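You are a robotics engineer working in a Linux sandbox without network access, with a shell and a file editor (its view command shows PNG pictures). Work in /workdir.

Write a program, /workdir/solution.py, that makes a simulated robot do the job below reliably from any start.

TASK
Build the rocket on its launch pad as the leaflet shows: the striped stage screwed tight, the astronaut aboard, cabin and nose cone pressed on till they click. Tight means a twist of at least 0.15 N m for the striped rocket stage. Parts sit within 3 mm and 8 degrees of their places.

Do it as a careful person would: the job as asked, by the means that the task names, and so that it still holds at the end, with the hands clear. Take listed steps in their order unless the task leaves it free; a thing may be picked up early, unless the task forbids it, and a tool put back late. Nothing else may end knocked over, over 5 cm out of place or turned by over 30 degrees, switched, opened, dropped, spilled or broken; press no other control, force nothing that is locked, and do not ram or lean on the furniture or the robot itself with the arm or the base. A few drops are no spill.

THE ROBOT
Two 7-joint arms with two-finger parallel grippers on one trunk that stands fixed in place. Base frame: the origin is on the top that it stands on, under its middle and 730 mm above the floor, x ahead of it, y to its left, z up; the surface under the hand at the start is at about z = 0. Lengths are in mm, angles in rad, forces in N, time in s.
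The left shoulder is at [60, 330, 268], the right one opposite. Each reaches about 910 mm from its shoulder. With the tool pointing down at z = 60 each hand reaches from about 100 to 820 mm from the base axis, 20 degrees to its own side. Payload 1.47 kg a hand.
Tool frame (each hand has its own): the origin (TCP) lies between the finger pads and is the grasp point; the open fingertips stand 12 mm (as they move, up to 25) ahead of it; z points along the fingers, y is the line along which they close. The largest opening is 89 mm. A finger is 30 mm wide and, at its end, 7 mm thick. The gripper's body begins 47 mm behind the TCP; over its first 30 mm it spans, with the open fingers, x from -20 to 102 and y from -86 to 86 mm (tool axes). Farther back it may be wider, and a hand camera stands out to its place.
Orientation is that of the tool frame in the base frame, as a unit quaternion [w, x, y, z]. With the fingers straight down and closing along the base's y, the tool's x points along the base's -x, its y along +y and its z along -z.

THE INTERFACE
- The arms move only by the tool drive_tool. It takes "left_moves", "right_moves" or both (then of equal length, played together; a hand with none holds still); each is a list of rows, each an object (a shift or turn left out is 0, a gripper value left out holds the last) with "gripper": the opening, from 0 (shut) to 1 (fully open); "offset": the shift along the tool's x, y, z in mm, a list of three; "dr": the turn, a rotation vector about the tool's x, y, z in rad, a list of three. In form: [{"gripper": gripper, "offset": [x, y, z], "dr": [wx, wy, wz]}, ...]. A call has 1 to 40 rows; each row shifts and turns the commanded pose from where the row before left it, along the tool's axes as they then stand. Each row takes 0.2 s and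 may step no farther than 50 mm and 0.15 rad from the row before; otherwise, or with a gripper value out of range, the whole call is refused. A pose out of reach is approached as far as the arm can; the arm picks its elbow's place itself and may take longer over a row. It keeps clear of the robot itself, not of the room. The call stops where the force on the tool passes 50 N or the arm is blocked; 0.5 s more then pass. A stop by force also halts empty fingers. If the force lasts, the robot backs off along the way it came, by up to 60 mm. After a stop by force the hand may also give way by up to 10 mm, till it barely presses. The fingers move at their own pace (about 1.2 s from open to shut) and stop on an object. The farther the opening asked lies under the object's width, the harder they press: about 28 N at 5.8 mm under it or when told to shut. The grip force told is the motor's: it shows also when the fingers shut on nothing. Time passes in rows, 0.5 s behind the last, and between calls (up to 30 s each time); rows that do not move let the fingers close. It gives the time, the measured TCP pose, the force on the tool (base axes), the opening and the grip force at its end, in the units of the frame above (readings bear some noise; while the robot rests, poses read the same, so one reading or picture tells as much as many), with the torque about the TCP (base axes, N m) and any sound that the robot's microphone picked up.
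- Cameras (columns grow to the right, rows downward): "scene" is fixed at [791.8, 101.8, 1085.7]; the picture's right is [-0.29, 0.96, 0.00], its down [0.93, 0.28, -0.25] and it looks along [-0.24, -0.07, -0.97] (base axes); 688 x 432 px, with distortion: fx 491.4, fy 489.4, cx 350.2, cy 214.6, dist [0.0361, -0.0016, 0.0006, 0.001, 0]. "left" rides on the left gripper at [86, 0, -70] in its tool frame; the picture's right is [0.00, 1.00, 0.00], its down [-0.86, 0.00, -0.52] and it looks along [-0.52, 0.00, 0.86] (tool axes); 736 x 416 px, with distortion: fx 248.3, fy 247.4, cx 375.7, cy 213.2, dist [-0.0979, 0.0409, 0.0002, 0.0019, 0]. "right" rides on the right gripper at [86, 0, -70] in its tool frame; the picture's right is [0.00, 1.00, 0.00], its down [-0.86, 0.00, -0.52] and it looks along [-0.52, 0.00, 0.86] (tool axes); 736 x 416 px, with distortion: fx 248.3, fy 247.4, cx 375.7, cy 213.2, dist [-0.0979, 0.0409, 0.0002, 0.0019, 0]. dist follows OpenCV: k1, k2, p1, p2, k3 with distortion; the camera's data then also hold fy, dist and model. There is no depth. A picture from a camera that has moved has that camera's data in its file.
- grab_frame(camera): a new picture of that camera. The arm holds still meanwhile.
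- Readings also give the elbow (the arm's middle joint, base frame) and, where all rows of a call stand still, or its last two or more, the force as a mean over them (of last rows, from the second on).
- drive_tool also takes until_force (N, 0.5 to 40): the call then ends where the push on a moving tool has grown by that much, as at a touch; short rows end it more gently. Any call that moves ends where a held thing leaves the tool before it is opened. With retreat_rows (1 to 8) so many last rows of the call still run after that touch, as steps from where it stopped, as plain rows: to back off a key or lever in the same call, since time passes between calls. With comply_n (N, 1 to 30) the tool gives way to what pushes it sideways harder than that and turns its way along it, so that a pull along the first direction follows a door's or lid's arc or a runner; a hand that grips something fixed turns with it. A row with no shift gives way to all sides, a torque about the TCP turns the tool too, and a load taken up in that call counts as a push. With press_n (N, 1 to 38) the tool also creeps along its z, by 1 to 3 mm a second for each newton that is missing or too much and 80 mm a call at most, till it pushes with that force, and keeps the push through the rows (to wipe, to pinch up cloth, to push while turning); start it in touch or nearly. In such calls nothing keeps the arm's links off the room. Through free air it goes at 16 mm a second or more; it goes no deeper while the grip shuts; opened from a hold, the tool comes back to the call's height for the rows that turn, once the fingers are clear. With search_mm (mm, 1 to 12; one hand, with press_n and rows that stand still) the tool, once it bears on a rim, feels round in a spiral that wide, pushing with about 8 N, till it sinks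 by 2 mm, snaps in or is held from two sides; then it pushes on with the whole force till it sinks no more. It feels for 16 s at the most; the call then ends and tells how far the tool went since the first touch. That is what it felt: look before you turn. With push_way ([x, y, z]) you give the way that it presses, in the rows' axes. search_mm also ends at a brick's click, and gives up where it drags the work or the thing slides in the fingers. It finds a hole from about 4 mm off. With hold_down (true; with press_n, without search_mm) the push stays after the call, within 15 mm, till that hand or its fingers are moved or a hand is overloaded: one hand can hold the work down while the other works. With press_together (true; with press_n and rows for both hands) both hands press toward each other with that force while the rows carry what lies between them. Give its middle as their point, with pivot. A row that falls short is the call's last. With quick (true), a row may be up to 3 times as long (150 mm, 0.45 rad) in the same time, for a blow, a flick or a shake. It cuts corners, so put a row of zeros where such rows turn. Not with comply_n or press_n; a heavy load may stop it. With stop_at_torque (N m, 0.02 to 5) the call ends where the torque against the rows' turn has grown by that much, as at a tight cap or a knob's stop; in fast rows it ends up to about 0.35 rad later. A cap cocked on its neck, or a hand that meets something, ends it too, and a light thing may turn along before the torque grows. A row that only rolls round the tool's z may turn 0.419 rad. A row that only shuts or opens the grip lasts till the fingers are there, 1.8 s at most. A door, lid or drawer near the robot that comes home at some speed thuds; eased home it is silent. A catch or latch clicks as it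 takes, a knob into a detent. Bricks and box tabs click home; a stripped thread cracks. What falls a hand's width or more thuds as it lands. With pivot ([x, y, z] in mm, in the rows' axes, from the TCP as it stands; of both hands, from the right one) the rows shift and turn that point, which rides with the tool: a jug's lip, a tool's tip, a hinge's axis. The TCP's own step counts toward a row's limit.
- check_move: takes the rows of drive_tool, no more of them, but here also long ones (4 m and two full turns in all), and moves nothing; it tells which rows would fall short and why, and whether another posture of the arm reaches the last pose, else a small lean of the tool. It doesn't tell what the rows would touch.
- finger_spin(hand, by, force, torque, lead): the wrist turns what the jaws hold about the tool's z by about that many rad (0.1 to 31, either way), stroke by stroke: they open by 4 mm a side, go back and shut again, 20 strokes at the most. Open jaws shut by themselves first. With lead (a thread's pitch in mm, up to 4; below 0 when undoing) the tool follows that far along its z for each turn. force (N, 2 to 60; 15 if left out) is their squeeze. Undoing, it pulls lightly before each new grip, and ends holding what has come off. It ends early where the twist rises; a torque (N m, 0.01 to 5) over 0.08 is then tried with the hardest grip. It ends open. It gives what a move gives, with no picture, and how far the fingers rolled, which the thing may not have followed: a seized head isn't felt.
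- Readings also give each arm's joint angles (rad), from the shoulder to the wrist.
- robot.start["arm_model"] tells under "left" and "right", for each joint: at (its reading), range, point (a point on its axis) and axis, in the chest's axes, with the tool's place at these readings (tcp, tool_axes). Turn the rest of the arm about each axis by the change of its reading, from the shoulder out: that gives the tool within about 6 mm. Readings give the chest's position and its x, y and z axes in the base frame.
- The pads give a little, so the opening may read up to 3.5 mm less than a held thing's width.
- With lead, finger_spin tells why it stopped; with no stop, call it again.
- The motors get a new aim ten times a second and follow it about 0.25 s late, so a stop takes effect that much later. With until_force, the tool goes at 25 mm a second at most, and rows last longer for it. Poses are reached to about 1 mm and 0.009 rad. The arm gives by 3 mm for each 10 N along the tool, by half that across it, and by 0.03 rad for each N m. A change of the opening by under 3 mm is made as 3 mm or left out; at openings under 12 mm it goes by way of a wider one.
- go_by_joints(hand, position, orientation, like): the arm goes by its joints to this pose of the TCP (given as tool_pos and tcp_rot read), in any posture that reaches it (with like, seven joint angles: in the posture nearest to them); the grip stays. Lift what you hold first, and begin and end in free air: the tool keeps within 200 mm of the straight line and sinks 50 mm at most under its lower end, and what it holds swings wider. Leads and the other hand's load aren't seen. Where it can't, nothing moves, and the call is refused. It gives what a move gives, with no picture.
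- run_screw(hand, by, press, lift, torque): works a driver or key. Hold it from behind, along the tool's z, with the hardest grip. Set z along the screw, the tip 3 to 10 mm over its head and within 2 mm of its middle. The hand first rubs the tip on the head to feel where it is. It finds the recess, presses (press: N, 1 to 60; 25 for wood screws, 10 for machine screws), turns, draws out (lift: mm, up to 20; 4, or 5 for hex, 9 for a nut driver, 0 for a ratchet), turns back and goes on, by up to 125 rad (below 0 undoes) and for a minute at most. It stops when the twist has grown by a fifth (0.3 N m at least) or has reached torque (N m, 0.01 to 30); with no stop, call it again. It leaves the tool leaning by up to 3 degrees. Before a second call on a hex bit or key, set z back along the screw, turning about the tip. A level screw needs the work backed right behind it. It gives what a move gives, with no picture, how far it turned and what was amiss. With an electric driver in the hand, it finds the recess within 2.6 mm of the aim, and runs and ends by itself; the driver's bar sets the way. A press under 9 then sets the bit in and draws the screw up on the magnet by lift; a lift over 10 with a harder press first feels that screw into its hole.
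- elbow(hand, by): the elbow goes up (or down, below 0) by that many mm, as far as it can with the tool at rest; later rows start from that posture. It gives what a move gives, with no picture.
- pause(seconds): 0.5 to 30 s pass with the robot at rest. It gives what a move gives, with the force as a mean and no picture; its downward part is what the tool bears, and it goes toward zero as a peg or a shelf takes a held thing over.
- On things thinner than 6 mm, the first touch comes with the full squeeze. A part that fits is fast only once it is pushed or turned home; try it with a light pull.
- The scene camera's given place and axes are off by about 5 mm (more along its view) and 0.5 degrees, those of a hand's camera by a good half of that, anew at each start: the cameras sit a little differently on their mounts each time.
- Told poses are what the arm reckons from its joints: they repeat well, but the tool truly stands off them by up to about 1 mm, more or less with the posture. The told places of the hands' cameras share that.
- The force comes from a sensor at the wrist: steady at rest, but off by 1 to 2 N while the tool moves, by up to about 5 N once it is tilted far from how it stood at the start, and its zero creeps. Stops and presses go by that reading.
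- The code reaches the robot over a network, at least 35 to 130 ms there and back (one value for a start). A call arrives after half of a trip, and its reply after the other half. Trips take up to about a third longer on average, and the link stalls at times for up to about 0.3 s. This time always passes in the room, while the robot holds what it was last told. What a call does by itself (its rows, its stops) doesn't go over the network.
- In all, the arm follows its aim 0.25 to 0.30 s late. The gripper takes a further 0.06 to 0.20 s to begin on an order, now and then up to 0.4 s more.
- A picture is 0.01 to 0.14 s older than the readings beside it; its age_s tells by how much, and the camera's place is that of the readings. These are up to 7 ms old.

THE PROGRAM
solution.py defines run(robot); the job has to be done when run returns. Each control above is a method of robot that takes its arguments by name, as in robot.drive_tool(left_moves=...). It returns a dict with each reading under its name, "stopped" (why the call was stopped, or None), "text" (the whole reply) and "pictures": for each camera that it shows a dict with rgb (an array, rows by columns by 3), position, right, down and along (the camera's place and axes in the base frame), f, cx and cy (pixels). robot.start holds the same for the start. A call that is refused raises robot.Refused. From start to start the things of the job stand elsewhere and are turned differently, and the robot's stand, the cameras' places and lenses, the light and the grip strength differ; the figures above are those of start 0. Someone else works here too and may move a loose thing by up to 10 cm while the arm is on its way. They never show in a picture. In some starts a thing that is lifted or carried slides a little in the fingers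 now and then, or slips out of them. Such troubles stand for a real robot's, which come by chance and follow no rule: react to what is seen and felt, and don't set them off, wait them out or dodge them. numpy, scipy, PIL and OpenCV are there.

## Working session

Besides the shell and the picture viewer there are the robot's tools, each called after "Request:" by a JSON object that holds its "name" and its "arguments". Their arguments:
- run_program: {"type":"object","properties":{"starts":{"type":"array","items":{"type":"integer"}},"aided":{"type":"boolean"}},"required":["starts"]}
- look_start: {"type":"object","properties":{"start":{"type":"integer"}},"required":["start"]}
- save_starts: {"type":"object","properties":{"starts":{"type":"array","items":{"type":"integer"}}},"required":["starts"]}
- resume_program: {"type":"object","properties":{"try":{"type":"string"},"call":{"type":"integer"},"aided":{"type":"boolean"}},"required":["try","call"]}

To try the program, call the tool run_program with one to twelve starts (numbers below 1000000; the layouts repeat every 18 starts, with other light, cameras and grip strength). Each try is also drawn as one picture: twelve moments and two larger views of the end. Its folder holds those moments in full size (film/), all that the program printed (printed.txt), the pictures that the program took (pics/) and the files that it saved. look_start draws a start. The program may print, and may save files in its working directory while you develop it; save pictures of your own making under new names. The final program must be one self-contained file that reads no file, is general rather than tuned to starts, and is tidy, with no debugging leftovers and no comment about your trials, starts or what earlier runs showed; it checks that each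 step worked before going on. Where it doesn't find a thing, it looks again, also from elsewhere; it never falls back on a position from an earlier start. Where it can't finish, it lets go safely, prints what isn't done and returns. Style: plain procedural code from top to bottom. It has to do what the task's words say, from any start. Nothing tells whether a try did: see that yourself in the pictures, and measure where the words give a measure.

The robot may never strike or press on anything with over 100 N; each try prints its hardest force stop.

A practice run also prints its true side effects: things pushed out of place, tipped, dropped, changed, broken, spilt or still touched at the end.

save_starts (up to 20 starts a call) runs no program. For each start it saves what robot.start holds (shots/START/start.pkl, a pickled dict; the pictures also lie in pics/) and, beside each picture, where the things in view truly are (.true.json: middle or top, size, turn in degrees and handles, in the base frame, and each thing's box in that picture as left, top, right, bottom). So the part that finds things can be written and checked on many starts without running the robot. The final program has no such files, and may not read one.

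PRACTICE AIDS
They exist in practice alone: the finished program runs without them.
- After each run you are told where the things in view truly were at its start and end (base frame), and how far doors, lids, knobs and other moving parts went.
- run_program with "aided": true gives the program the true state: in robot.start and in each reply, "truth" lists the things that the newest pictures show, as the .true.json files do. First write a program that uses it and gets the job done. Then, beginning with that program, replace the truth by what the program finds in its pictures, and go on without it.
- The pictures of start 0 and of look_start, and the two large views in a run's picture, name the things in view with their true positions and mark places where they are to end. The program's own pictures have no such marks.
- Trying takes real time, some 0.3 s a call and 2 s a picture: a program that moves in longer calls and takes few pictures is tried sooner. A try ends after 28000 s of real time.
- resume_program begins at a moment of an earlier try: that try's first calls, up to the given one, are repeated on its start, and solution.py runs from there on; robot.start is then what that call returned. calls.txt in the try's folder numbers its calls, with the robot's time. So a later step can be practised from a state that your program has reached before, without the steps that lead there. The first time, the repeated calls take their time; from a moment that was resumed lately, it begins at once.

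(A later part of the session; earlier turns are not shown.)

```bash
cd /workdir && cat src/a_head.py src/b_shapes.py src/c_parts.py
```

```text
"""Builds the toy rocket on its launch pad with two arms.

Lengths are in mm, angles in rad, forces in N. A pose is a 4 x 4 matrix. Every part is found by
fitting its known shape to the edges in pictures of the hand cameras: where it lies, how it sits
in the fingers and where it has come to rest on the rocket.
"""
import itertools

import cv2
import numpy as np
from scipy.optimize import linear_sum_assignment
from scipy.spatial.transform import Rotation

X, Y, Z = np.eye(3)
HANDS = ("left", "right")


# ------------------------------------------------------------------------------------ geometry

def unit(v):
    v = np.asarray(v, float)
    return v / (np.linalg.norm(v, axis=-1, keepdims=True) + 1e-12)


def turn(vector):
    """Rotation matrix of a rotation vector."""
    return cv2.Rodrigues(np.asarray(vector, float))[0]


def turn_vector(matrix):
    return Rotation.from_matrix(matrix).as_rotvec()


def frame(origin=(0, 0, 0), axes=np.eye(3)):
    pose = np.eye(4)
    pose[:3, :3], pose[:3, 3] = axes, origin
    return pose


def shift(x=0.0, y=0.0, z=0.0):
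    return frame((x, y, z))


def spin(angle, axis=Z):
    return frame(axes=turn(angle * axis))


def inverse(pose):
    return frame(-pose[:3, :3].T @ pose[:3, 3], pose[:3, :3].T)


def carry(pose, points):
    return points @ pose[:3, :3].T + pose[:3, 3]


def angle_between(a, b):
    return float(np.arccos(np.clip(unit(a) @ unit(b), -1, 1)))


def swing(a, b):
    """The smallest rotation that takes direction a to direction b."""
    normal = np.cross(unit(a), unit(b))
    if np.linalg.norm(normal) < 1e-9:
        normal = np.cross(a, X if abs(a[0]) < 0.9 else Y)
    return turn(unit(normal) * angle_between(a, b))


def wrap(angle, period=2 * np.pi):
    return (angle + period / 2) % period - period / 2


def heading(vector):
    return float(np.arctan2(vector[1], vector[0]))


def level(angle):
    """The horizontal direction with this heading."""
    return np.array([np.cos(angle), np.sin(angle), 0.0])


def moved(pose, step, about):
    """The pose shifted by step[:3] and turned by the rotation vector step[3:] about a point."""
    rotation = turn(step[3:])
    return frame(about + step[:3] - rotation @ about, rotation) @ pose


# -------------------------------------------------------------------------------------- shapes

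def section(polygons):
    """A table of the depth (below 0: distance) of points in a plane figure."""
    corners = np.vstack(polygons)
    pitch = max(0.25, np.ptp(corners, axis=0).max() / 300)
    low, high = corners.min(0) - 24 * pitch, corners.max(0) + 24 * pitch
    grid = np.stack(np.meshgrid(*[np.arange(a, b, pitch) for a, b in zip(low, high)], indexing="ij"), -1)
    distance, inside = np.full(grid.shape[:2], np.inf), np.zeros(grid.shape[:2], bool)
    for polygon in polygons:
        for a, b in zip(polygon, np.roll(polygon, -1, 0)):
            side, offset = b - a, grid - a
            share = np.clip(offset @ side / (side @ side + 1e-12), 0, 1)
            distance = np.minimum(distance, np.linalg.norm(offset - share[..., None] * side, axis=-1))
            spanned = (a[1] > grid[..., 1]) != (b[1] > grid[..., 1])
            inside ^= spanned & ((offset[..., 0] * side[1] < offset[..., 1] * side[0]) == (side[1] > 0))
    return dict(low=low, pitch=pitch, table=np.where(inside, distance, -distance).astype(np.float32))


def section_depth(figure, u, v):
    i, j = (u - figure["low"][0]) / figure["pitch"], (v - figure["low"][1]) / figure["pitch"]
    rows, columns = figure["table"].shape
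    ci, cj = np.clip(i, 0, rows - 1), np.clip(j, 0, columns - 1)
    inner, beyond = figure["table"][(ci + 0.5).astype(int), (cj + 0.5).astype(int)], np.hypot(i - ci, j - cj) * figure["pitch"]
    return np.where(beyond > 0, -np.hypot(inner, beyond), inner)


def spread(a, b, spacing):
    """Evenly spaced points between a and b."""
    count = max(1, round(np.linalg.norm(b - a) / spacing))
    return a + (np.arange(count)[:, None] + 0.5) / count * (b - a)


def circle(radius, height, spacing):
    count = max(12, round(2 * np.pi * radius / spacing))
    out = np.array([level(a) for a in (np.arange(count) + 0.5) * 2 * np.pi / count])
    return radius * out + height * Z, out


def lathe(corners, spacing=2.5, clear=False):
    """A turned piece. Its outline runs from the bottom up and outside first, as (radius, height,
    colour of the side that begins there); sides without a colour are not looked for."""
    outline = np.array([corner[:2] for corner in corners], float)
    paints = [corner[2] for corner in corners]
    sides = np.roll(outline, -1, 0) - outline
    normals = unit(sides[:, ::-1] * [1, -1])
    piece = dict(edges=[], walls=[], skin=[], clear=clear, cut=False, frame=None)
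    for k, (radius, height) in enumerate(outline):
        sharp = normals[k] @ normals[k - 1] < 0.68 or paints[k] != paints[k - 1]
        if radius > 0 and sharp and (paints[k] or paints[k - 1]):
            points, out = circle(radius, height, spacing)
            piece["edges"].append(np.hstack([points, np.cross(Z, out)]))
        if paints[k]:
            if normals[k, 0] > 0.3:
                piece["walls"] += [[*at, *normals[k]] for at in spread(outline[k], outline[k] + sides[k], spacing)]
            for r, z in spread(outline[k], outline[k] + sides[k], 2.4 * spacing):
                points, out = circle(r, z, 2.8 * spacing)
                piece["skin"] += [(p, normals[k, 0] * o + normals[k, 1] * Z, paints[k]) for p, o in zip(points, out)]
    mirrored = np.vstack([outline, outline[::-1] * [-1, 1]])
    solid = outline[0, 0] == 0 and outline[-1, 0] == 0
    piece["figure"] = section([np.delete(mirrored, [len(outline), -1], 0) if solid else outline])
    piece["corners"] = np.vstack([circle(r, z, max(r, 1) / 4)[0] for r, z in outline])
    return piece


def prism(polygons, low, high, paint, pose=np.eye(4), spacing=2.5, cut=False):
    """A piece of even thickness: counter-clockwise polygons in x and y, from z = low to high."""
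    polygons = [np.array(polygon, float) for polygon in polygons]
    piece = dict(edges=[], walls=[], skin=[], clear=False, cut=cut, frame=inverse(pose), span=(low, high),
                 figure=section(polygons))
    lines, skin = [], []
    for polygon in polygons:
        for a, b in zip(polygon, np.roll(polygon, -1, 0)):
            lines += [(np.r_[a, low], np.r_[b, low]), (np.r_[a, high], np.r_[b, high]), (np.r_[a, low], np.r_[a, high])]
            for at in spread(a, b, 2.4 * spacing):
                skin += [(p, np.cross(unit(np.r_[b - a, 0]), Z)) for p in spread(np.r_[at, low], np.r_[at, high], 2.4 * spacing)]
    corners = np.vstack(polygons)
    for at in itertools.product(*[spread(a, b, 2.4 * spacing)[:, 0] for a, b in zip(corners.min(0)[:, None], corners.max(0)[:, None])]):
        if section_depth(piece["figure"], *np.array(at)) > 1:
            skin += [(np.r_[at, low], -Z), (np.r_[at, high], Z)]
    if paint:
        for a, b in lines:
            points = carry(pose, spread(a, b, spacing))
            piece["edges"].append(np.hstack([points, np.tile(pose[:3, :3] @ unit(b - a), (len(points), 1))]))
        piece["skin"] = [] if cut else [(carry(pose, p), pose[:3, :3] @ n, paint) for p, n in skin]
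    piece["corners"] = carry(pose, np.array([a for line in lines for a in line]))
    return piece


def rectangle(x0, x1, y0, y1):
    return [(x0, y0), (x1, y0), (x1, y1), (x0, y1)]


def piece_depth(piece, points):
    if piece["frame"] is None:
        return section_depth(piece["figure"], np.hypot(points[..., 0], points[..., 1]), points[..., 2])
    local = carry(piece["frame"], points)
    across = section_depth(piece["figure"], local[..., 0], local[..., 1])
    along = np.minimum(local[..., 2] - piece["span"][0], piece["span"][1] - local[..., 2])
    return np.where((across < 0) & (along < 0), -np.hypot(across, along), np.minimum(across, along))


def depth(shape, points, opaque=False):
    """How deep points lie in a shape (below 0: how far outside it)."""
    result = np.full(points.shape[:-1], -np.inf)
    for piece in shape["pieces"]:
        if not (opaque and piece["clear"]):
            inner = piece_depth(piece, points)
            result = np.minimum(result, -inner) if piece["cut"] else np.maximum(result, inner)
    return result


def assemble(*pieces):
    """A shape from pieces, with the edges and the coloured points that lie on its outside."""
    shape = dict(pieces=pieces)
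    edges = [np.zeros((0, 6))]
    for piece in pieces:
        for points in piece["edges"]:
            keep = np.ones(len(points), bool)
            for other in pieces:
                if other is not piece and not piece["cut"]:
                    keep &= piece_depth(other, points[:, :3] * [0.99, 0.99, 1] if other["cut"] else points[:, :3]) < (-0.3 if other["cut"] else 0.3)
            edges.append(points[keep])
    skin = [spot for piece in pieces for spot in piece["skin"]]
    spots, normals = (np.array([spot[k] for spot in skin]).reshape(-1, 3) for k in (0, 1))
    outside = np.flatnonzero((depth(shape, spots + 0.8 * normals) < 0) & (depth(shape, spots - 0.6 * normals) > 0))
    outside = np.random.default_rng(0).permutation(outside)
    corners = np.vstack([piece["corners"] for piece in pieces if not piece["cut"]])
    middle = (corners.min(0) + corners.max(0)) / 2
    shape.update(edges=np.vstack(edges), walls=np.array([w for piece in pieces for w in piece["walls"]]).reshape(-1, 4),
                 spots=spots[outside], normals=normals[outside], paints=np.array([spot[2] for spot in skin])[outside],
                 corners=corners, middle=middle, radius=np.linalg.norm(corners - middle, axis=1).max())
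    return shape


def outline(shape, eye):
    """Points and directions of a shape's edges, and of its round walls as seen from an eye."""
    r, z, out, up = shape["walls"].T
    cosine = (r - up * (eye[2] - z) / out) / (np.hypot(*eye[:2]) + 1e-9)
    seen = np.abs(cosine) < 0.98
    parts = [shape["edges"]]
    for sign in (1, -1):
        angle = heading(eye) + sign * np.arccos(cosine[seen])
        c, s = np.cos(angle), np.sin(angle)
        parts.append(np.c_[r[seen] * c, r[seen] * s, z[seen], -up[seen] * c, -up[seen] * s, out[seen]])
    both = np.vstack(parts)
    return both[:, :3], both[:, 3:]


def hidden(points, eye, solids):
    """Which points are hidden from the eye by the solids, given as (shape, pose, least depth)."""
    covered = np.zeros(len(points), bool)
    for shape, pose, least in solids:
        back = inverse(pose)
        local, source = carry(back, points), carry(back, eye)
        rays = unit(source - local)
        closest = ((shape["middle"] - local) * rays).sum(1)
        half = np.sqrt(np.maximum((shape["radius"] + 2) ** 2 - ((shape["middle"] - local) ** 2).sum(1) + closest ** 2, 0))
        near, far = np.maximum(closest - half, 0.8), np.minimum(closest + half, np.linalg.norm(source - local, axis=1))
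        hit = np.flatnonzero((far > near) & ~covered)
        if len(hit):
            along = near[hit, None] + (far - near)[hit, None] * np.linspace(0, 1, 36) ** 1.3
            samples = (local[hit, None] + along[..., None] * rays[hit, None]).astype(np.float32)
            covered[hit] = depth(shape, samples, opaque=True).max(1) > least
    return covered


# --------------------------------------------------------------------------- the kit and the hand

UPRIGHT = frame(axes=np.array([X, Z, -Y]).T)
SIDEWAYS = frame(axes=np.array([Y, Z, X]).T)
T_SLOT = np.array([(13.2, -4.9), (17.9, -4.9), (17.9, -2.3), (23.9, -2.3), (23.9, 2.3), (17.9, 2.3), (17.9, 4.9), (13.2, 4.9)])
BOARD = prism([rectangle(-120, 120, -140, 140)], 0, 12, "slate", spacing=7)

SHAPES = {
    "pad": assemble(
        lathe([(0, 0, None), (68, 0, None), (68, 10.5, None), (67.2, 11, "grey"), (59.95, 12.1, "yellow"), (57.25, 12.1, "grey"),
               (31.2, 12.1, "steel"), (0, 12.1, None)], 4),
        prism([rectangle(-6, 6, -6, 6)], 12, 84.4, "steel"),
        lathe([(0, 84, None), (4, 84, None), (4, 91, "steel"), (4, 101.8, "steel"), (3, 104.4, "steel"), (0, 104.4, None)], 1.5)),
    "nozzle": assemble(lathe([(8.7, 0, "black"), (20.7, 0, "black"), (20.7, 8, "black"), (14, 24, "black"), (8.7, 24, None)], 2)),
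    "tail": assemble(
        lathe([(0, 0, "white"), (24.1, 0, "white"), (24.1, 44, "white"), (0, 44, None)]),
        prism([T_SLOT @ turn(k * np.pi / 2 * Z)[:2, :2] for k in range(4)], 4.7, 44.01, "white", cut=True),
        prism([rectangle(-6.15, 6.15, -6.15, 6.15)], -0.01, 44.01, "white", cut=True)),
    "fin": assemble(
        prism([[(4.1, 22.8), (12, 20.6), (34, 0), (45, 0), (45, 32.3), (22, 55.6), (11.2, 60.2), (4.1, 60.2)]], -2.05, 2.05, "red", UPRIGHT, 2),
        prism([rectangle(0, 4.1, 22.8, 60.2)], -4.68, 4.68, "red", UPRIGHT, 2)),
    "ring": assemble(lathe([(8.8, 0, "blue"), (26, 0, "blue"), (26, 9.9, "blue"), (8.8, 9.9, None)])),
    "stage": assemble(lathe([(4.5, 0, "white"), (24, 0, "white"), (24, 30, "red"), (24, 37.9, "white"), (24, 50, "white"),
                             (17, 50, "white"), (17, 55.5, "white"), (15.5, 57, "white"), (0, 57, None), (0, 16, None), (4.5, 16, None)])),
    "cabin": assemble(
        lathe([(0, 7, None), (17.3, 7, None), (17.3, 0, "blue"), (24, 0, "blue"), (24, 11.8, "bluish"), (11.9, 11.8, "bluish"), (11.9, 16.7, "blue"),
               (9.7, 16.7, "blue"), (9.7, 11.8, "blue"), (0, 11.8, None)]),
        lathe([(21, 11.8, None), (24, 11.8, "glass"), (24, 40, "glass"), (21, 40, None)], clear=True)),
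    "astronaut": assemble(lathe([(0, 0, "orange"), (8.9, 0, "orange"), (8.9, 4.6, "orange"), (7.75, 8.6, "orange"), (8.75, 23.5, "orange"),
                                 (5.7, 29.9, "white"), (7.0, 32.4, "white"), (7.9, 34.9, "black"), (7.9, 39.5, "white"),
                                 (7.6, 42, "white"), (4.3, 46, "white"), (0, 46, None)], 1.5)),
    "nose": assemble(lathe([(24.4, 0, "red"), (27.45, 0, "red"), (27.6, 10, "red"), (26.1, 20, "red"), (23.25, 30, "red"), (19.25, 40, "red"),
                            (14.5, 50, "red"), (8.5, 60, "red"), (1.1, 69.4, "red"), (0, 69.4, None), (0, 30, None), (12.2, 30, None),
                            (12.2, 7, "red"), (24.4, 7, None)])),
    "hull board": assemble(BOARD),
    "fin board": assemble(BOARD, prism([rectangle(-95, -25, -90, 110)], 12, 34, "wood", spacing=6)),
    "leaflet": assemble(prism([[(-92, 0), (96, 0), (10, 180)]], -205, 205, None, SIDEWAYS),
                        prism([[(-94, 0), (52, 259), (50, 260), (-96, 1)]], -210, 210, "paper", SIDEWAYS, 12)),
    "stand": assemble(lathe([(0, 0, None), (52, 0, None), (52, 70, None), (25, 100, None), (25, 900, None), (0, 900, None)]),
                      *[prism([circle(66, 0, 25)[0][:, :2] + (60, y)], 0, 150, None) for y in (-330, 330)]),
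}
FINS = ("fin 1", "fin 2", "fin 3", "fin 4")

CAMERA_MOUNT = frame((86, 0, -70), np.array([[0, 1, 0], [-0.8559, 0, -0.5172], [-0.5172, 0, 0.8559]]).T)
FINGER = assemble(prism([[(0, 0), (0, -42), (6, -60), (40, -85), (52, -68), (22, -42), (10, -38), (10, -17), (7.5, -15), (7.5, 0)]],
                        -15, 15, None, SIDEWAYS))
FULL_GAP = 89.0

# The outline of an open finger as the hand's camera sees it: lines in the tool frame, with the way out of the finger.
FINGER_LINES = np.array([((-14.9, 44.4, -22), (-14.9, 44.4, 6), -2 * X), ((-10, 44.4, 9.7), (10, 44.4, 9.7), 2 * Z),
                         ((14, 47.2, 10.2), (14, 50, 10.2), Z), ((14, 52.3, -3), (14, 52.3, 9), Y), ((14, 53.4, -26), (14, 53.4, -11), Y)])
FINGER_POINTS, FINGER_TANGENTS, FINGER_OUTWARD = np.array([(point, unit(b - a), out) for side in (1, -1) for a, b, out in FINGER_LINES * [1, side, 1]
                                                           for point in spread(a, b, 1.5)]).transpose(1, 0, 2)

STATE = {"mount error": {camera: np.eye(4) for camera in HANDS + ("scene",)}, "things": {}, "aim": {},
         "held": dict.fromkeys(HANDS), "tare": dict.fromkeys(HANDS, np.zeros(6)), "clicks": 0, "table": {},
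         "not there": [], "not reached": [], "rocket": []}


def kind_of(name):
    return "fin" if name in FINS else name


def finger_reach(gap):
    """How far the fingertips stand ahead of the TCP at an opening."""
    return float(np.sqrt(55 ** 2 - (gap / 2 - 9) ** 2) - 29.8)


def finger_poses(gap):
    return [spin(angle) @ shift(0, gap / 2, finger_reach(gap)) for angle in (0, np.pi)]


def hand_balls(gap):
    """Balls (x, y, z, radius) in the tool frame that cover the hand."""
    finger = [(x, 3.5, z, 3.5) for x in (-11.5, -4, 4, 11.5) for z in (-3.5, -10)]
    finger += [(x, 6.5, z, 7) for x in (-9, 0, 9) for z in (-18, -27, -36)] + [(0, 14, -50, 17), (0, 27, -64, 17), (0, 37, -74, 19)]
    balls = [(x, side * (y + gap / 2), z + finger_reach(gap), r) for x, y, z, r in finger for side in (1, -1)]
    balls += [(x, y, -58, 13) for x in (-12, 12) for y in (-42, -21, 0, 21, 42)] + [(0, y, -82, 31) for y in (-27, 0, 27)]
    balls += [(0, y, z, 41) for y in (-18, 18) for z in (-112, -145)] + [(0, 0, -180, 48)]
    balls += [(92, 0, -81, 25), (68, 0, -98, 14), (50, 0, -110, 14)] + [(-42, y, z, 18.5) for y in (-5, 5) for z in (-99, -110)]
    return np.array(balls, float)
```

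```bash
cd /workdir && cat src/d_vision.py src/e_arms.py
```

```text
# ------------------------------------------------------------------------------------ pictures

def make_view(picture, camera):
    """What is kept of a picture. A hand camera's place is reckoned from the tool's, as the arm's moves are."""
    u, _, v = np.linalg.svd(np.array([picture["right"], picture["down"], picture["along"]], float).T)
    told = frame(picture["position"], u @ v)
    rgb = cv2.GaussianBlur(np.asarray(picture["rgb"], np.float32), (0, 0), 0.6)
    view = dict(camera=camera, told=told, rgb=rgb, focal=np.array([picture["f"], picture.get("fy", picture["f"])]),
                centre=np.array([picture["cx"], picture["cy"]]), dist=picture.get("dist", np.zeros(5)), blockers=[])
    if camera in HANDS:
        view["tool"] = frame(STATE["now"][camera + "_tool_pos"], told[:3, :3] @ CAMERA_MOUNT[:3, :3].T)
        view["told"] = view["tool"] @ CAMERA_MOUNT
        view["blockers"] = [(FINGER, view["tool"] @ pose, -1.2) for pose in finger_poses(finger_gap(camera))]
    mask_robot(view)
    return view


def camera_pose(view):
    return view["told"] @ STATE["mount error"][view["camera"]]


def project(view, points):
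    local = carry(inverse(camera_pose(view)), points)
    x, y = (local[..., k] / np.maximum(local[..., 2], 1) for k in (0, 1))
    k1, k2, p1, p2, k3 = view["dist"]
    square = np.minimum(x * x + y * y, 4)
    radial = 1 + square * (k1 + square * (k2 + square * k3))
    bent = [x * radial + 2 * p1 * x * y + p2 * (square + 2 * x * x), y * radial + p1 * (square + 2 * y * y) + 2 * p2 * x * y]
    return np.stack(bent, -1) * view["focal"] + view["centre"]


def in_picture(view, pixels, margin=3):
    """Which pixels lie in the picture and are not taken by the palm or the other arm."""
    rows, columns = view["rgb"].shape[:2]
    u, v = (np.clip(pixels[..., k], 0, size - 1).astype(int) for k, size in enumerate((columns, rows)))
    return (u > margin) & (v > margin) & (u < columns - margin) & (v < rows - margin) & (view["unobstructed"][v, u] > 0)


def sample(image, pixels):
    pixels = pixels.astype(np.float32).reshape(len(pixels), -1, 2)
    return cv2.remap(image, pixels[..., 0], pixels[..., 1], cv2.INTER_LINEAR, borderMode=cv2.BORDER_REPLICATE)


def seen_outline(view, shape, pose, others=(), riders=()):
    """The visible points of a shape's outline, with their directions. Others may hide it. Riders are
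    shapes that go with it, with their poses in its frame."""
    eye, seen = camera_pose(view)[:3, 3], []
    group = [(shape, pose, 0.4)] + [(rider, pose @ offset, 0.4) for rider, offset in riders]
    for member, place, _ in group:
        points, tangents = outline(member, carry(inverse(place), eye))
        points, tangents = carry(place, points), tangents @ place[:3, :3].T
        keep = in_picture(view, project(view, points)) & (np.abs((unit(eye - points) * tangents).sum(1)) < 0.97)
        seen.append(np.hstack([points, tangents])[keep])
    seen = np.vstack(seen)
    seen = seen[~hidden(seen[:, :3], eye, [*view["blockers"], *group, *others])]
    return seen[:, :3], seen[:, 3:]


def match_edges(view, points, tangents, reach):
    """Looks across the outline for the picture's edges. Gives for each point the pixels that it
    moves across its edge for a mm along x, y and z, the pixels to that edge and its clearness."""
    if len(points) == 0:
        return np.zeros((0, 3)), np.zeros(0), np.zeros(0)
    pixels = project(view, points[:, None] + 0.1 * np.vstack([np.zeros(3), np.eye(3)]))
    slopes = (pixels[:, 1:] - pixels[:, :1]) / 0.1
    along = unit(np.einsum("ni,nij->nj", tangents, slopes))
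    across = along[:, ::-1] * [1, -1]
    offsets = np.arange(-reach - 1, reach + 1.1, 0.5)
    line = pixels[:, :1] + offsets[:, None] * across[:, None]
    before, after = (sample(view["rgb"], line + side * along[:, None]) for side in (-0.8, 0.8))
    colour = (before + after) / 2
    change = np.linalg.norm(colour[:, 2:] - colour[:, :-2], axis=2)
    clean = change - 0.6 * np.linalg.norm(after - before, axis=2)[:, 1:-1]
    contrast = np.maximum(clean - 1.0, 0) / (0.035 * colour[:, 1:-1].mean(2) + 3.5)
    peak = (change[:, 1:-1] >= change[:, :-2]) & (change[:, 1:-1] > change[:, 2:])
    clearness = (contrast / (contrast + 1))[:, 1:-1] * peak
    best = np.argmax(clearness * np.exp(-0.9 * (offsets[2:-2] / reach) ** 2), 1)
    rows = np.arange(len(points))
    a, b, c = (change[rows, best + k] for k in range(3))
    distance = offsets[2:-2][best] + np.clip(0.25 * (a - c) / np.minimum(a - 2 * b + c, -1e-6), -0.25, 0.25)
    return np.einsum("nij,nj->ni", slopes, across), distance, clearness[rows, best]


def edge_rows(view, points, tangents, reach, about):
    """Weighted equations for a step of the outline: its shift, and its turn about a point."""
    slopes, distance, clearness = match_edges(view, points, tangents, reach)
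    weight = clearness / (1 + (distance / (0.4 * reach)) ** 2) / (0.4 + 0.25 * reach)
    return np.hstack([slopes, np.cross(points - about, slopes)]) * weight[:, None], distance * weight


def fit(shape, pose, views, reaches, slack, axes=np.eye(3), others=(), riders=()):
    """Moves a shape till its outline lies on the edges in the views, which are looked for within
    each reach in turn. The slack tells how far it may be from the given pose, along and about the axes."""
    stiffness = np.kron(np.eye(2), axes.T) / np.array(slack)[:, None]
    gone = np.zeros(6)
    for reach in reaches:
        seen = [(view, carry(inverse(pose), points), tangents @ pose[:3, :3])
                for view in views for points, tangents in [seen_outline(view, shape, pose, others, riders)]]
        for _ in range(2):
            middle = carry(pose, shape["middle"])
            blocks = [edge_rows(view, carry(pose, points), tangents @ pose[:3, :3].T, reach, middle) for view, points, tangents in seen]
            blocks.append((stiffness, -stiffness @ gone))
            step = np.linalg.lstsq(np.vstack([b[0] for b in blocks]), np.concatenate([b[1] for b in blocks]), rcond=None)[0]
            pose, gone = moved(pose, step, middle), gone + step
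    return pose


def scan(shape, pose, views, changes, others=(), riders=()):
    """Of some changes to a shape's pose, in its own frame, the one that lays its outline on the most edges. Gives that pose."""
    scores, choices = np.zeros(len(changes)), pose @ changes
    for view in views:
        points, tangents = seen_outline(view, shape, pose, others, riders)
        some = slice(None, None, len(points) // 300 + 1)
        ends = [carry(inverse(pose), points[some] + step * tangents[some]) for step in (0, 0.1)]
        for first in range(0, len(choices) * bool(len(points)), 500):
            chunk = choices[first:first + 500]
            pixels, ahead = (project(view, end @ chunk[:, :3, :3].transpose(0, 2, 1) + chunk[:, None, :3, 3]) for end in ends)
            along = unit(ahead - pixels)
            left, right, before, after = (sample(view["rgb"], pixels + side * way) for way in (along[..., ::-1] * [1, -1], along) for side in (1.2, -1.2))
            contrast = np.maximum(np.linalg.norm(left - right, axis=2) - np.linalg.norm(before - after, axis=2) - 1, 0) / (0.035 * left.mean(2) + 3.5)
            scores[first:first + 500] += (contrast / (contrast + 1) * in_picture(view, pixels)).sum(1)
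    return choices[scores.argmax()]

# ---------------------------------------------------------------------------------------- arms

JOINT_STIFFNESS = np.array([1.5, 1.5, 1.0, 1.0, 1.0, 0.8, 0.8]) * 1e6
TOOL_GIVE = np.array([0.12, 0.12, 0.25])
SHOULDER = 63

# Balls that cover the links: the joint that each rides on, two shifts (along which joint's axis, how far) and the radius.
ARM_BALLS = np.array([(6, 6, 0, 5, 0, 52), (6, 6, -45, 5, 0, 50), (6, 6, -88, 5, 0, 50), (5, 6, 35, 5, 0, 50), (5, 4, 0, 5, 0, 62),
                      (5, 4, 0, 5, -62, 50), (5, 4, -70, 5, -66, 50), (5, 4, -140, 5, -45, 50), (5, 4, -90, 5, 0, 62),
                      (5, 4, -175, 5, 0, 70), (5, 4, -260, 5, 0, 78), (3, 3, -45, 4, 15, 70), (3, 3, 45, 4, 15, 70),
                      (1, 2, 117, 1, 0, 80), (1, 2, 205, 1, 0, 80), (1, 2, 293, 1, 0, 80)])
SHOULDER_BALLS = np.array([(1, 2, up, 1, inward, SHOULDER) for up, inward in ((0, 62), (45, 64), (90, 58), (135, 35))])


class Trouble(Exception):
    """A step that did not work."""


def arm_chain(hand, joints):
    """Tool poses, and a point on each joint's axis with that axis, for rows of joint angles."""
    model = STATE["arms"][hand]
    rotation, origin = np.tile(np.eye(3), (len(joints), 1, 1)), np.tile(STATE["chest"], (len(joints), 1))
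    points, axes = [], []
    for point, axis, angle in zip(np.array(model["point"]), unit(model["axis"]), (joints - model["at"]).T):
        points.append(rotation @ point + origin)
        axes.append(rotation @ axis)
        cross = np.cross(np.eye(3), axis)
        rotation = rotation @ (np.eye(3) + np.sin(angle)[:, None, None] * cross + (1 - np.cos(angle))[:, None, None] * (cross @ cross))
        origin = points[-1] - rotation @ point
    tools = np.tile(np.eye(4), (len(joints), 1, 1))
    tools[:, :3, :3], tools[:, :3, 3] = rotation @ np.array(model["tool_axes"]).T, rotation @ model["tcp"] + origin
    return tools, np.stack(points, 1), np.stack(axes, 1)


def solve_joints(hand, goals, joints, rounds=30, margin=1.0):
    """Joint angles for tool poses, from first guesses whose third joint stays. Also gives how
    awkward each posture is: infinite if it misses its goal or lies at a limit or a singularity."""
    joints, free = joints.copy(), [0, 1, 3, 4, 5, 6]
    for _ in range(rounds):
        tools, points, axes = arm_chain(hand, joints)
        miss = np.hstack([(goals - tools)[:, :3, 3] / 300, turn_vector(goals[:, :3, :3] @ tools[:, :3, :3].transpose(0, 2, 1))])
        slopes = np.concatenate([np.cross(axes, tools[:, None, :3, 3] - points) / 300, axes], 2)[:, free]
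        step = np.linalg.solve(slopes @ slopes.transpose(0, 2, 1) + 2e-3 * np.eye(6), slopes @ miss[..., None])[..., 0]
        joints[:, free] += step * np.minimum(1, 0.5 / (np.abs(step).max(1, keepdims=True) + 1e-9))
    joints[:, ::2] = wrap(joints[:, ::2])
    low, high = np.array(STATE["arms"][hand]["range"]).T
    room = np.minimum(joints - low, high - joints).min(1)
    agility = np.linalg.svd(slopes, compute_uv=False)[:, -1]
    cost = (0.6 * np.abs(joints[:, 2]) + 0.25 * np.abs(joints[:, 4]) + 0.1 * joints[:, 6] ** 2 + 4 * np.maximum(0.6 - room, 0)
            + 12 * np.maximum(0.25 - agility, 0) + np.maximum(450 - points[:, 3, 2], 0) / 150)
    return joints, np.where((np.abs(miss).max(1) < 2e-3) & (room > 0.16 * margin) & (agility > 0.04 + 0.04 * margin) & (joints[:, 3] > 0.5 * margin), cost, np.inf)


def other_hand(hand):
    return HANDS[hand == "left"]


def shoulder_of(hand):
    return STATE["chest"] + STATE["arms"][hand]["point"][0]


def joint_angles(hand):
    return np.array(STATE["now"][hand + "_joint angles"], float)


def finger_gap(hand):
    return STATE["now"][hand + "_finger_gap"]


def link_balls(points, axes, table):
    """Centres and radii of the balls of a table, for rows of joint places. The left arm mirrors the right."""
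    joint, along, across = table[:, [0, 1, 3]].T.astype(int)
    return points[:, joint] + (table[:, 2:3] * axes[:, along] + table[:, 4:5] * axes[:, across]) * axes[:, :1, 2:], table[:, 5]


def arm_balls(hand, joints, gap, load=None):
    """Centres and radii of balls that cover the hand, a load, the forearm and, last, the upper arm, for rows of joint angles."""
    tools, points, axes = arm_chain(hand, joints)
    balls = hand_balls(gap)
    if load:
        spots = carry(load[1], load[0]["spots"])
        balls = np.vstack([balls, np.c_[spots, np.ones(len(spots))][::len(spots) // 40 + 1]])
    centres, radii = link_balls(points, axes, ARM_BALLS)
    return np.hstack([balls[:, :3] @ tools[:, :3, :3].transpose(0, 2, 1) + tools[:, None, :3, 3], centres]), np.r_[balls[:, 3], radii]


def shoulder_balls(hand, joints):
    return link_balls(*arm_chain(hand, joints)[1:], SHOULDER_BALLS)[0]


def clearances(hand, joints, gap=None, load=None, spare=()):
    """For rows of joint angles, the distances from the arm to the table, to the other arm and to
    each thing that is not spared."""
    centres, radii = arm_balls(hand, joints, finger_gap(hand) if gap is None else gap, load)
    other = other_hand(hand)
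    theirs, sizes = arm_balls(other, joint_angles(other)[None], finger_gap(other))
    theirs = [*zip(theirs[0, sizes > 10], sizes[sizes > 10]), *((centre, SHOULDER) for centre in shoulder_balls(other, joint_angles(other)[None])[0])]
    apart = [(np.linalg.norm(centres - centre, axis=-1) - radii - size - 15).min(1) for centre, size in theirs]
    for side, height in itertools.product(HANDS, (-90, -40, 10)):
        distances = np.linalg.norm(centres - shoulder_of(side) - height * Z, axis=-1) - radii - SHOULDER - 10
        apart.append(distances[:, :-3 if side == hand else None].min(1))
    result = [(centres[..., 2] - radii * np.where(radii > 50, 1.4, 1)).min(1), np.min(apart, 0)]
    for name, thing in STATE["things"].items():
        if name not in spare and name not in STATE["held"].values():
            local = carry(inverse(thing["pose"]), centres)
            near = np.linalg.norm(local - thing["shape"]["middle"], axis=-1) < thing["shape"]["radius"] + radii + 60
            distance = np.full(near.shape, 200.0)
            distance[near] = -depth(thing["shape"], local[near])
            result.append((distance - radii).min(1))
    return np.array(result).T


def clearance(hand, joints, gap=None, load=None, spare=()):
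    return clearances(hand, joints, gap, load, spare).min()


def misgivings(hand, joints):
    """The added cost of postures that are like one that was not reached, or that bring the shoulder's
    bulge near the leaflet, there or on the way. Till the leaflet is found, the bulge is kept from the front."""
    cost = np.zeros(len(joints))
    for side, posture in STATE["not reached"]:
        cost += 30 * (side == hand) * np.exp(-((joints - posture)[:, :6] ** 2).sum(1) / 0.15)
    if "leaflet" not in STATE["things"]:
        return cost + 10 * np.maximum(0.1 - joints[:, 0], 0)
    for share, weight in ((0.2, 0.4), (0.4, 0.4), (0.6, 0.4), (0.8, 0.4), (1, 1)):
        centres = shoulder_balls(hand, share * joints + (1 - share) * joint_angles(hand))
        room = -depth(SHAPES["leaflet"], carry(inverse(pose_of("leaflet")), centres)).max(1) - SHOULDER
        cost += weight * (np.maximum(10 - room, 0) / 4) ** 2
    return cost


def postures(hand, goals, gap=None, load=None, spare=(), least=10):
    """The best posture for each tool pose and its cost, which grows as the clearance shrinks."""
    goals = np.array(goals)
    model = STATE["arms"][hand]
    wrists = goals[:, :3, 3] - 220 * goals[:, :3, 2] - shoulder_of(hand)
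    bearing = np.arctan2(wrists[:, 1], wrists[:, 0]) * model["axis"][0][2]
    best, costs = np.zeros((len(goals), 7)), np.full(len(goals), np.inf)
    for elbow, roll, bend in ((0, 0, 1.2), (0, 0, -0.8), (0, 1.4, 1.1), (0, -1.4, 1.1), (0.7, 0.5, 1.2), (-0.7, -0.5, 1.2),
                              (0.7, -1, 1), (-0.7, 1, 1), (-1.2, 0.6, 1.2), (1.2, -0.6, 1.2)):
        open_ = np.flatnonzero(costs > 1.0)
        if len(open_) == 0:
            break
        seeds = np.tile([0, 0.3, elbow, 1.9, roll, bend, 0.0], (len(open_), 1))
        seeds[:, 0] = bearing[open_] - elbow
        twist = arm_chain(hand, seeds)[0][:, :3, :3].transpose(0, 2, 1) @ goals[open_, :3, :3]
        seeds[:, 6] = np.arctan2(twist[:, 1, 0] - twist[:, 0, 1], twist[:, 0, 0] + twist[:, 1, 1]) * np.sign(np.dot(model["axis"][6], model["tool_axes"][2]))
        joints, cost = solve_joints(hand, goals[open_], seeds)
        good = cost < costs[open_]
        if good.any():
            room = clearances(hand, joints[good], gap, load, spare)
            cost[good] += np.where(room < least, np.inf, (np.maximum(least + 12 - room, 0) / 8) ** 2).sum(1) + misgivings(hand, joints[good])
        better = cost < costs[open_]
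        best[open_[better]], costs[open_[better]] = joints[better], cost[better]
    return best, costs


def between(start, end, shares):
    """Poses on the straight way from one pose to another."""
    twist = turn_vector(end[:3, :3] @ start[:3, :3].T)
    return np.array([frame(start[:3, 3] + s * (end - start)[:3, 3], turn(s * twist) @ start[:3, :3]) for s in shares])


def straight_way(hand, joints, end):
    """The postures along a straight move of the tool, or None if the arm can't follow it."""
    start = arm_chain(hand, joints[None])[0][0]
    count = int(np.linalg.norm((end - start)[:3, 3]) / 12) + 2
    way, cost = solve_joints(hand, between(start, end, np.linspace(0, 1, count + 1)[1:]), np.tile(joints, (count, 1)), 12, 0.3)
    return way if np.isfinite(cost).all() and np.abs(np.diff(np.vstack([joints, way]), axis=0)).max() < 0.35 else None


def act(control, **arguments):
    STATE["now"] = getattr(STATE["robot"], control)(**arguments)
    STATE["clicks"] += "snap" in STATE["now"]["text"]
    for hand, name in STATE["held"].items():
        if name:
            thing = STATE["things"][name]
            if hand + "_moves" in arguments or arguments.get("hand") == hand:
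                thing["pose"] = told_pose(hand) @ thing["in hand"]
            if "left the tool" in STATE["now"]["text"] or finger_gap(hand) < 0.4 * thing["width"]:
                STATE["held"][hand], STATE["aim"][hand], thing["fallen"] = None, told_pose(hand), True
                raise Trouble(f"the {name} slipped out of the {hand} hand")
    return STATE["now"]


def told_pose(hand):
    w, x, y, z = STATE["now"][hand + "_tcp_rot"]
    return frame(STATE["now"][hand + "_tool_pos"], Rotation.from_quat([x, y, z, w]).as_matrix())


def drive(hand, goal, pace=40.0, twist=0.12, **options):
    """Moves the tool straight to a pose, by pace mm and twist rad a row at most. Gives the reply."""
    start = STATE["aim"][hand]
    count = int(max(np.linalg.norm((goal - start)[:3, 3]) / pace, np.linalg.norm(turn_vector(goal[:3, :3].T @ start[:3, :3])) / twist)) + 1
    way = between(start, goal, np.linspace(0, 1, count + 1))
    steps = [inverse(a) @ b for a, b in zip(way, way[1:])]
    rows = [{"offset": step[:3, 3].tolist(), "dr": turn_vector(step[:3, :3]).tolist()} for step in steps]
    for first in range(0, count, 40):
        reply = act("drive_tool", **{hand + "_moves": rows[first:first + 40]}, **options)
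        if reply["stopped"]:
            break
    told = told_pose(hand)
    line = unit((goal - start)[:3, 3])
    if reply["stopped"] and "on the row's line" in reply["stopped"]:
        share = line @ (told - start)[:3, 3] / (np.linalg.norm((goal - start)[:3, 3]) + 1e-9)
        STATE["aim"][hand] = between(start, goal, [share])[0]
    elif reply["stopped"] or "press_n" in options:
        STATE["aim"][hand] = told
    else:
        STATE["aim"][hand] = goal
    return reply


def felt(hand):
    """The force and the torque on the tool, beyond what it bore when it last hung free."""
    return np.r_[STATE["now"][hand + "_wrist_force"], STATE["now"][hand + "_wrist_torque"]] - STATE["tare"][hand]


def tare(hand):
    STATE["tare"][hand] = STATE["tare"][hand] + felt(hand)


def bear_down(hand, force, rounds=3):
    """Shifts the commanded pose till the tool pushes straight down with a force. The arm's joints
    give under it, which would otherwise push the work sideways."""
    for _ in range(rounds):
        excess = felt(hand)[:3] - force * Z
        if np.linalg.norm(excess) < 1.5:
            break
        (tool,), (points,), (axes,) = arm_chain(hand, joint_angles(hand)[None])
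        levers = np.cross(axes, tool[:3, 3] - points)
        give = levers.T @ (levers / JOINT_STIFFNESS[:, None]) + tool[:3, :3] * TOOL_GIVE @ tool[:3, :3].T
        drive(hand, shift(*give @ excess) @ STATE["aim"][hand], 2)


def set_gap(hand, gap):
    """Opens or shuts the fingers. Gives the opening that they come to."""
    act("drive_tool", **{hand + "_moves": [{"gripper": float(np.clip(gap / FULL_GAP, 0, 1))}]})
    return finger_gap(hand)


def load_of(hand):
    name = STATE["held"][hand]
    return name and (STATE["things"][name]["shape"], STATE["things"][name]["in hand"])


def plan_travel(hand, goal, target):
    """The lowest free way to a pose and posture: straight up, over by the joints, straight down.
    Gives the poses and postures between the legs."""
    start, joints, load = STATE["aim"][hand], joint_angles(hand), load_of(hand)
    ends = [clearance(hand, q[None], load=load) for q in (joints, target)]
    for margin in (22, 8):
        for height in (0, *range(int(min(start[2, 3], goal[2, 3])) + 25, 480, 25)):
            over = [shift(z=max(height - pose[2, 3], 0)) @ pose for pose in (start, goal)]
            legs = [straight_way(hand, q, top) if top[2, 3] > pose[2, 3] else q[None]
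                    for q, pose, top in zip((joints, target), (start, goal), over)]
            if any(leg is None or clearance(hand, leg, load=load) < min(end, margin) - 2 for leg, end in zip(legs, ends)):
                continue
            across = np.linspace(legs[0][-1], legs[1][-1], int(np.abs(legs[0][-1] - legs[1][-1]).max() / 0.04) + 3)
            if clearance(hand, across, load=load) >= margin:
                return over, legs[1][-1]
    return None


def swing_over(hand, pose, posture):
    """Goes by the joints to a pose and posture, in shorter hops if the whole way is refused. Tells whether it got there."""
    for hops in (1, 3, 8):
        way = np.linspace(joint_angles(hand), posture, hops + 1)[1:]
        try:
            for joints, stop in zip(way, [*arm_chain(hand, way)[0][:-1], pose]):
                x, y, z, w = Rotation.from_matrix(stop[:3, :3]).as_quat().tolist()
                reply = act("go_by_joints", hand=hand, position=stop[:3, 3].tolist(), orientation=[w, x, y, z], like=joints.tolist())
                STATE["aim"][hand] = told_pose(hand) if reply["stopped"] else stop
                if reply["stopped"]:
                    return False
            return True
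        except STATE["robot"].Refused:
            continue
    return False


def travel(hand, goal, target):
    """Takes the hand to a pose and posture through free air. Where it can't go on, it turns back. Tells whether it got there."""
    plan = plan_travel(hand, goal, target)
    if plan is None:
        return False
    (first, second), posture = plan
    if first[2, 3] > STATE["aim"][hand][2, 3]:
        drive(hand, first)
    origin = STATE["aim"][hand], joint_angles(hand)
    if not swing_over(hand, second, posture):
        swing_over(hand, *origin)
    elif second[2, 3] > goal[2, 3] and drive(hand, goal)["stopped"]:
        drive(hand, second)
    elif np.linalg.norm((told_pose(hand) - goal)[:3, 3]) < 4:
        return True
    print('not reached', hand, goal[:3, 3].round(), target)  # DEV
    STATE["not reached"].append((hand, target))
    return False


def pointing_down(position, yaw, pitch=0.0):
    """A tool pose whose camera looks along the heading yaw; pitch raises the camera's side."""
    return shift(*position) @ spin(yaw) @ spin(np.pi + pitch, Y)


def looking_at(point, distance, yaw, pitch=0.0):
    """The tool pose from which the hand's camera has a point in the middle of its picture."""
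    return pointing_down(point, yaw, pitch) @ shift(*-carry(CAMERA_MOUNT, distance * Z))


def snap(camera):
    return make_view(STATE["robot"].grab_frame(camera=camera)["pictures"][camera], camera)


def begin(robot):
    STATE.update(robot=robot, now=robot.start, arms=robot.start["arm_model"], chest=np.array(robot.start["chest position"], float))
    for hand in HANDS:
        STATE["aim"][hand] = told_pose(hand)
```

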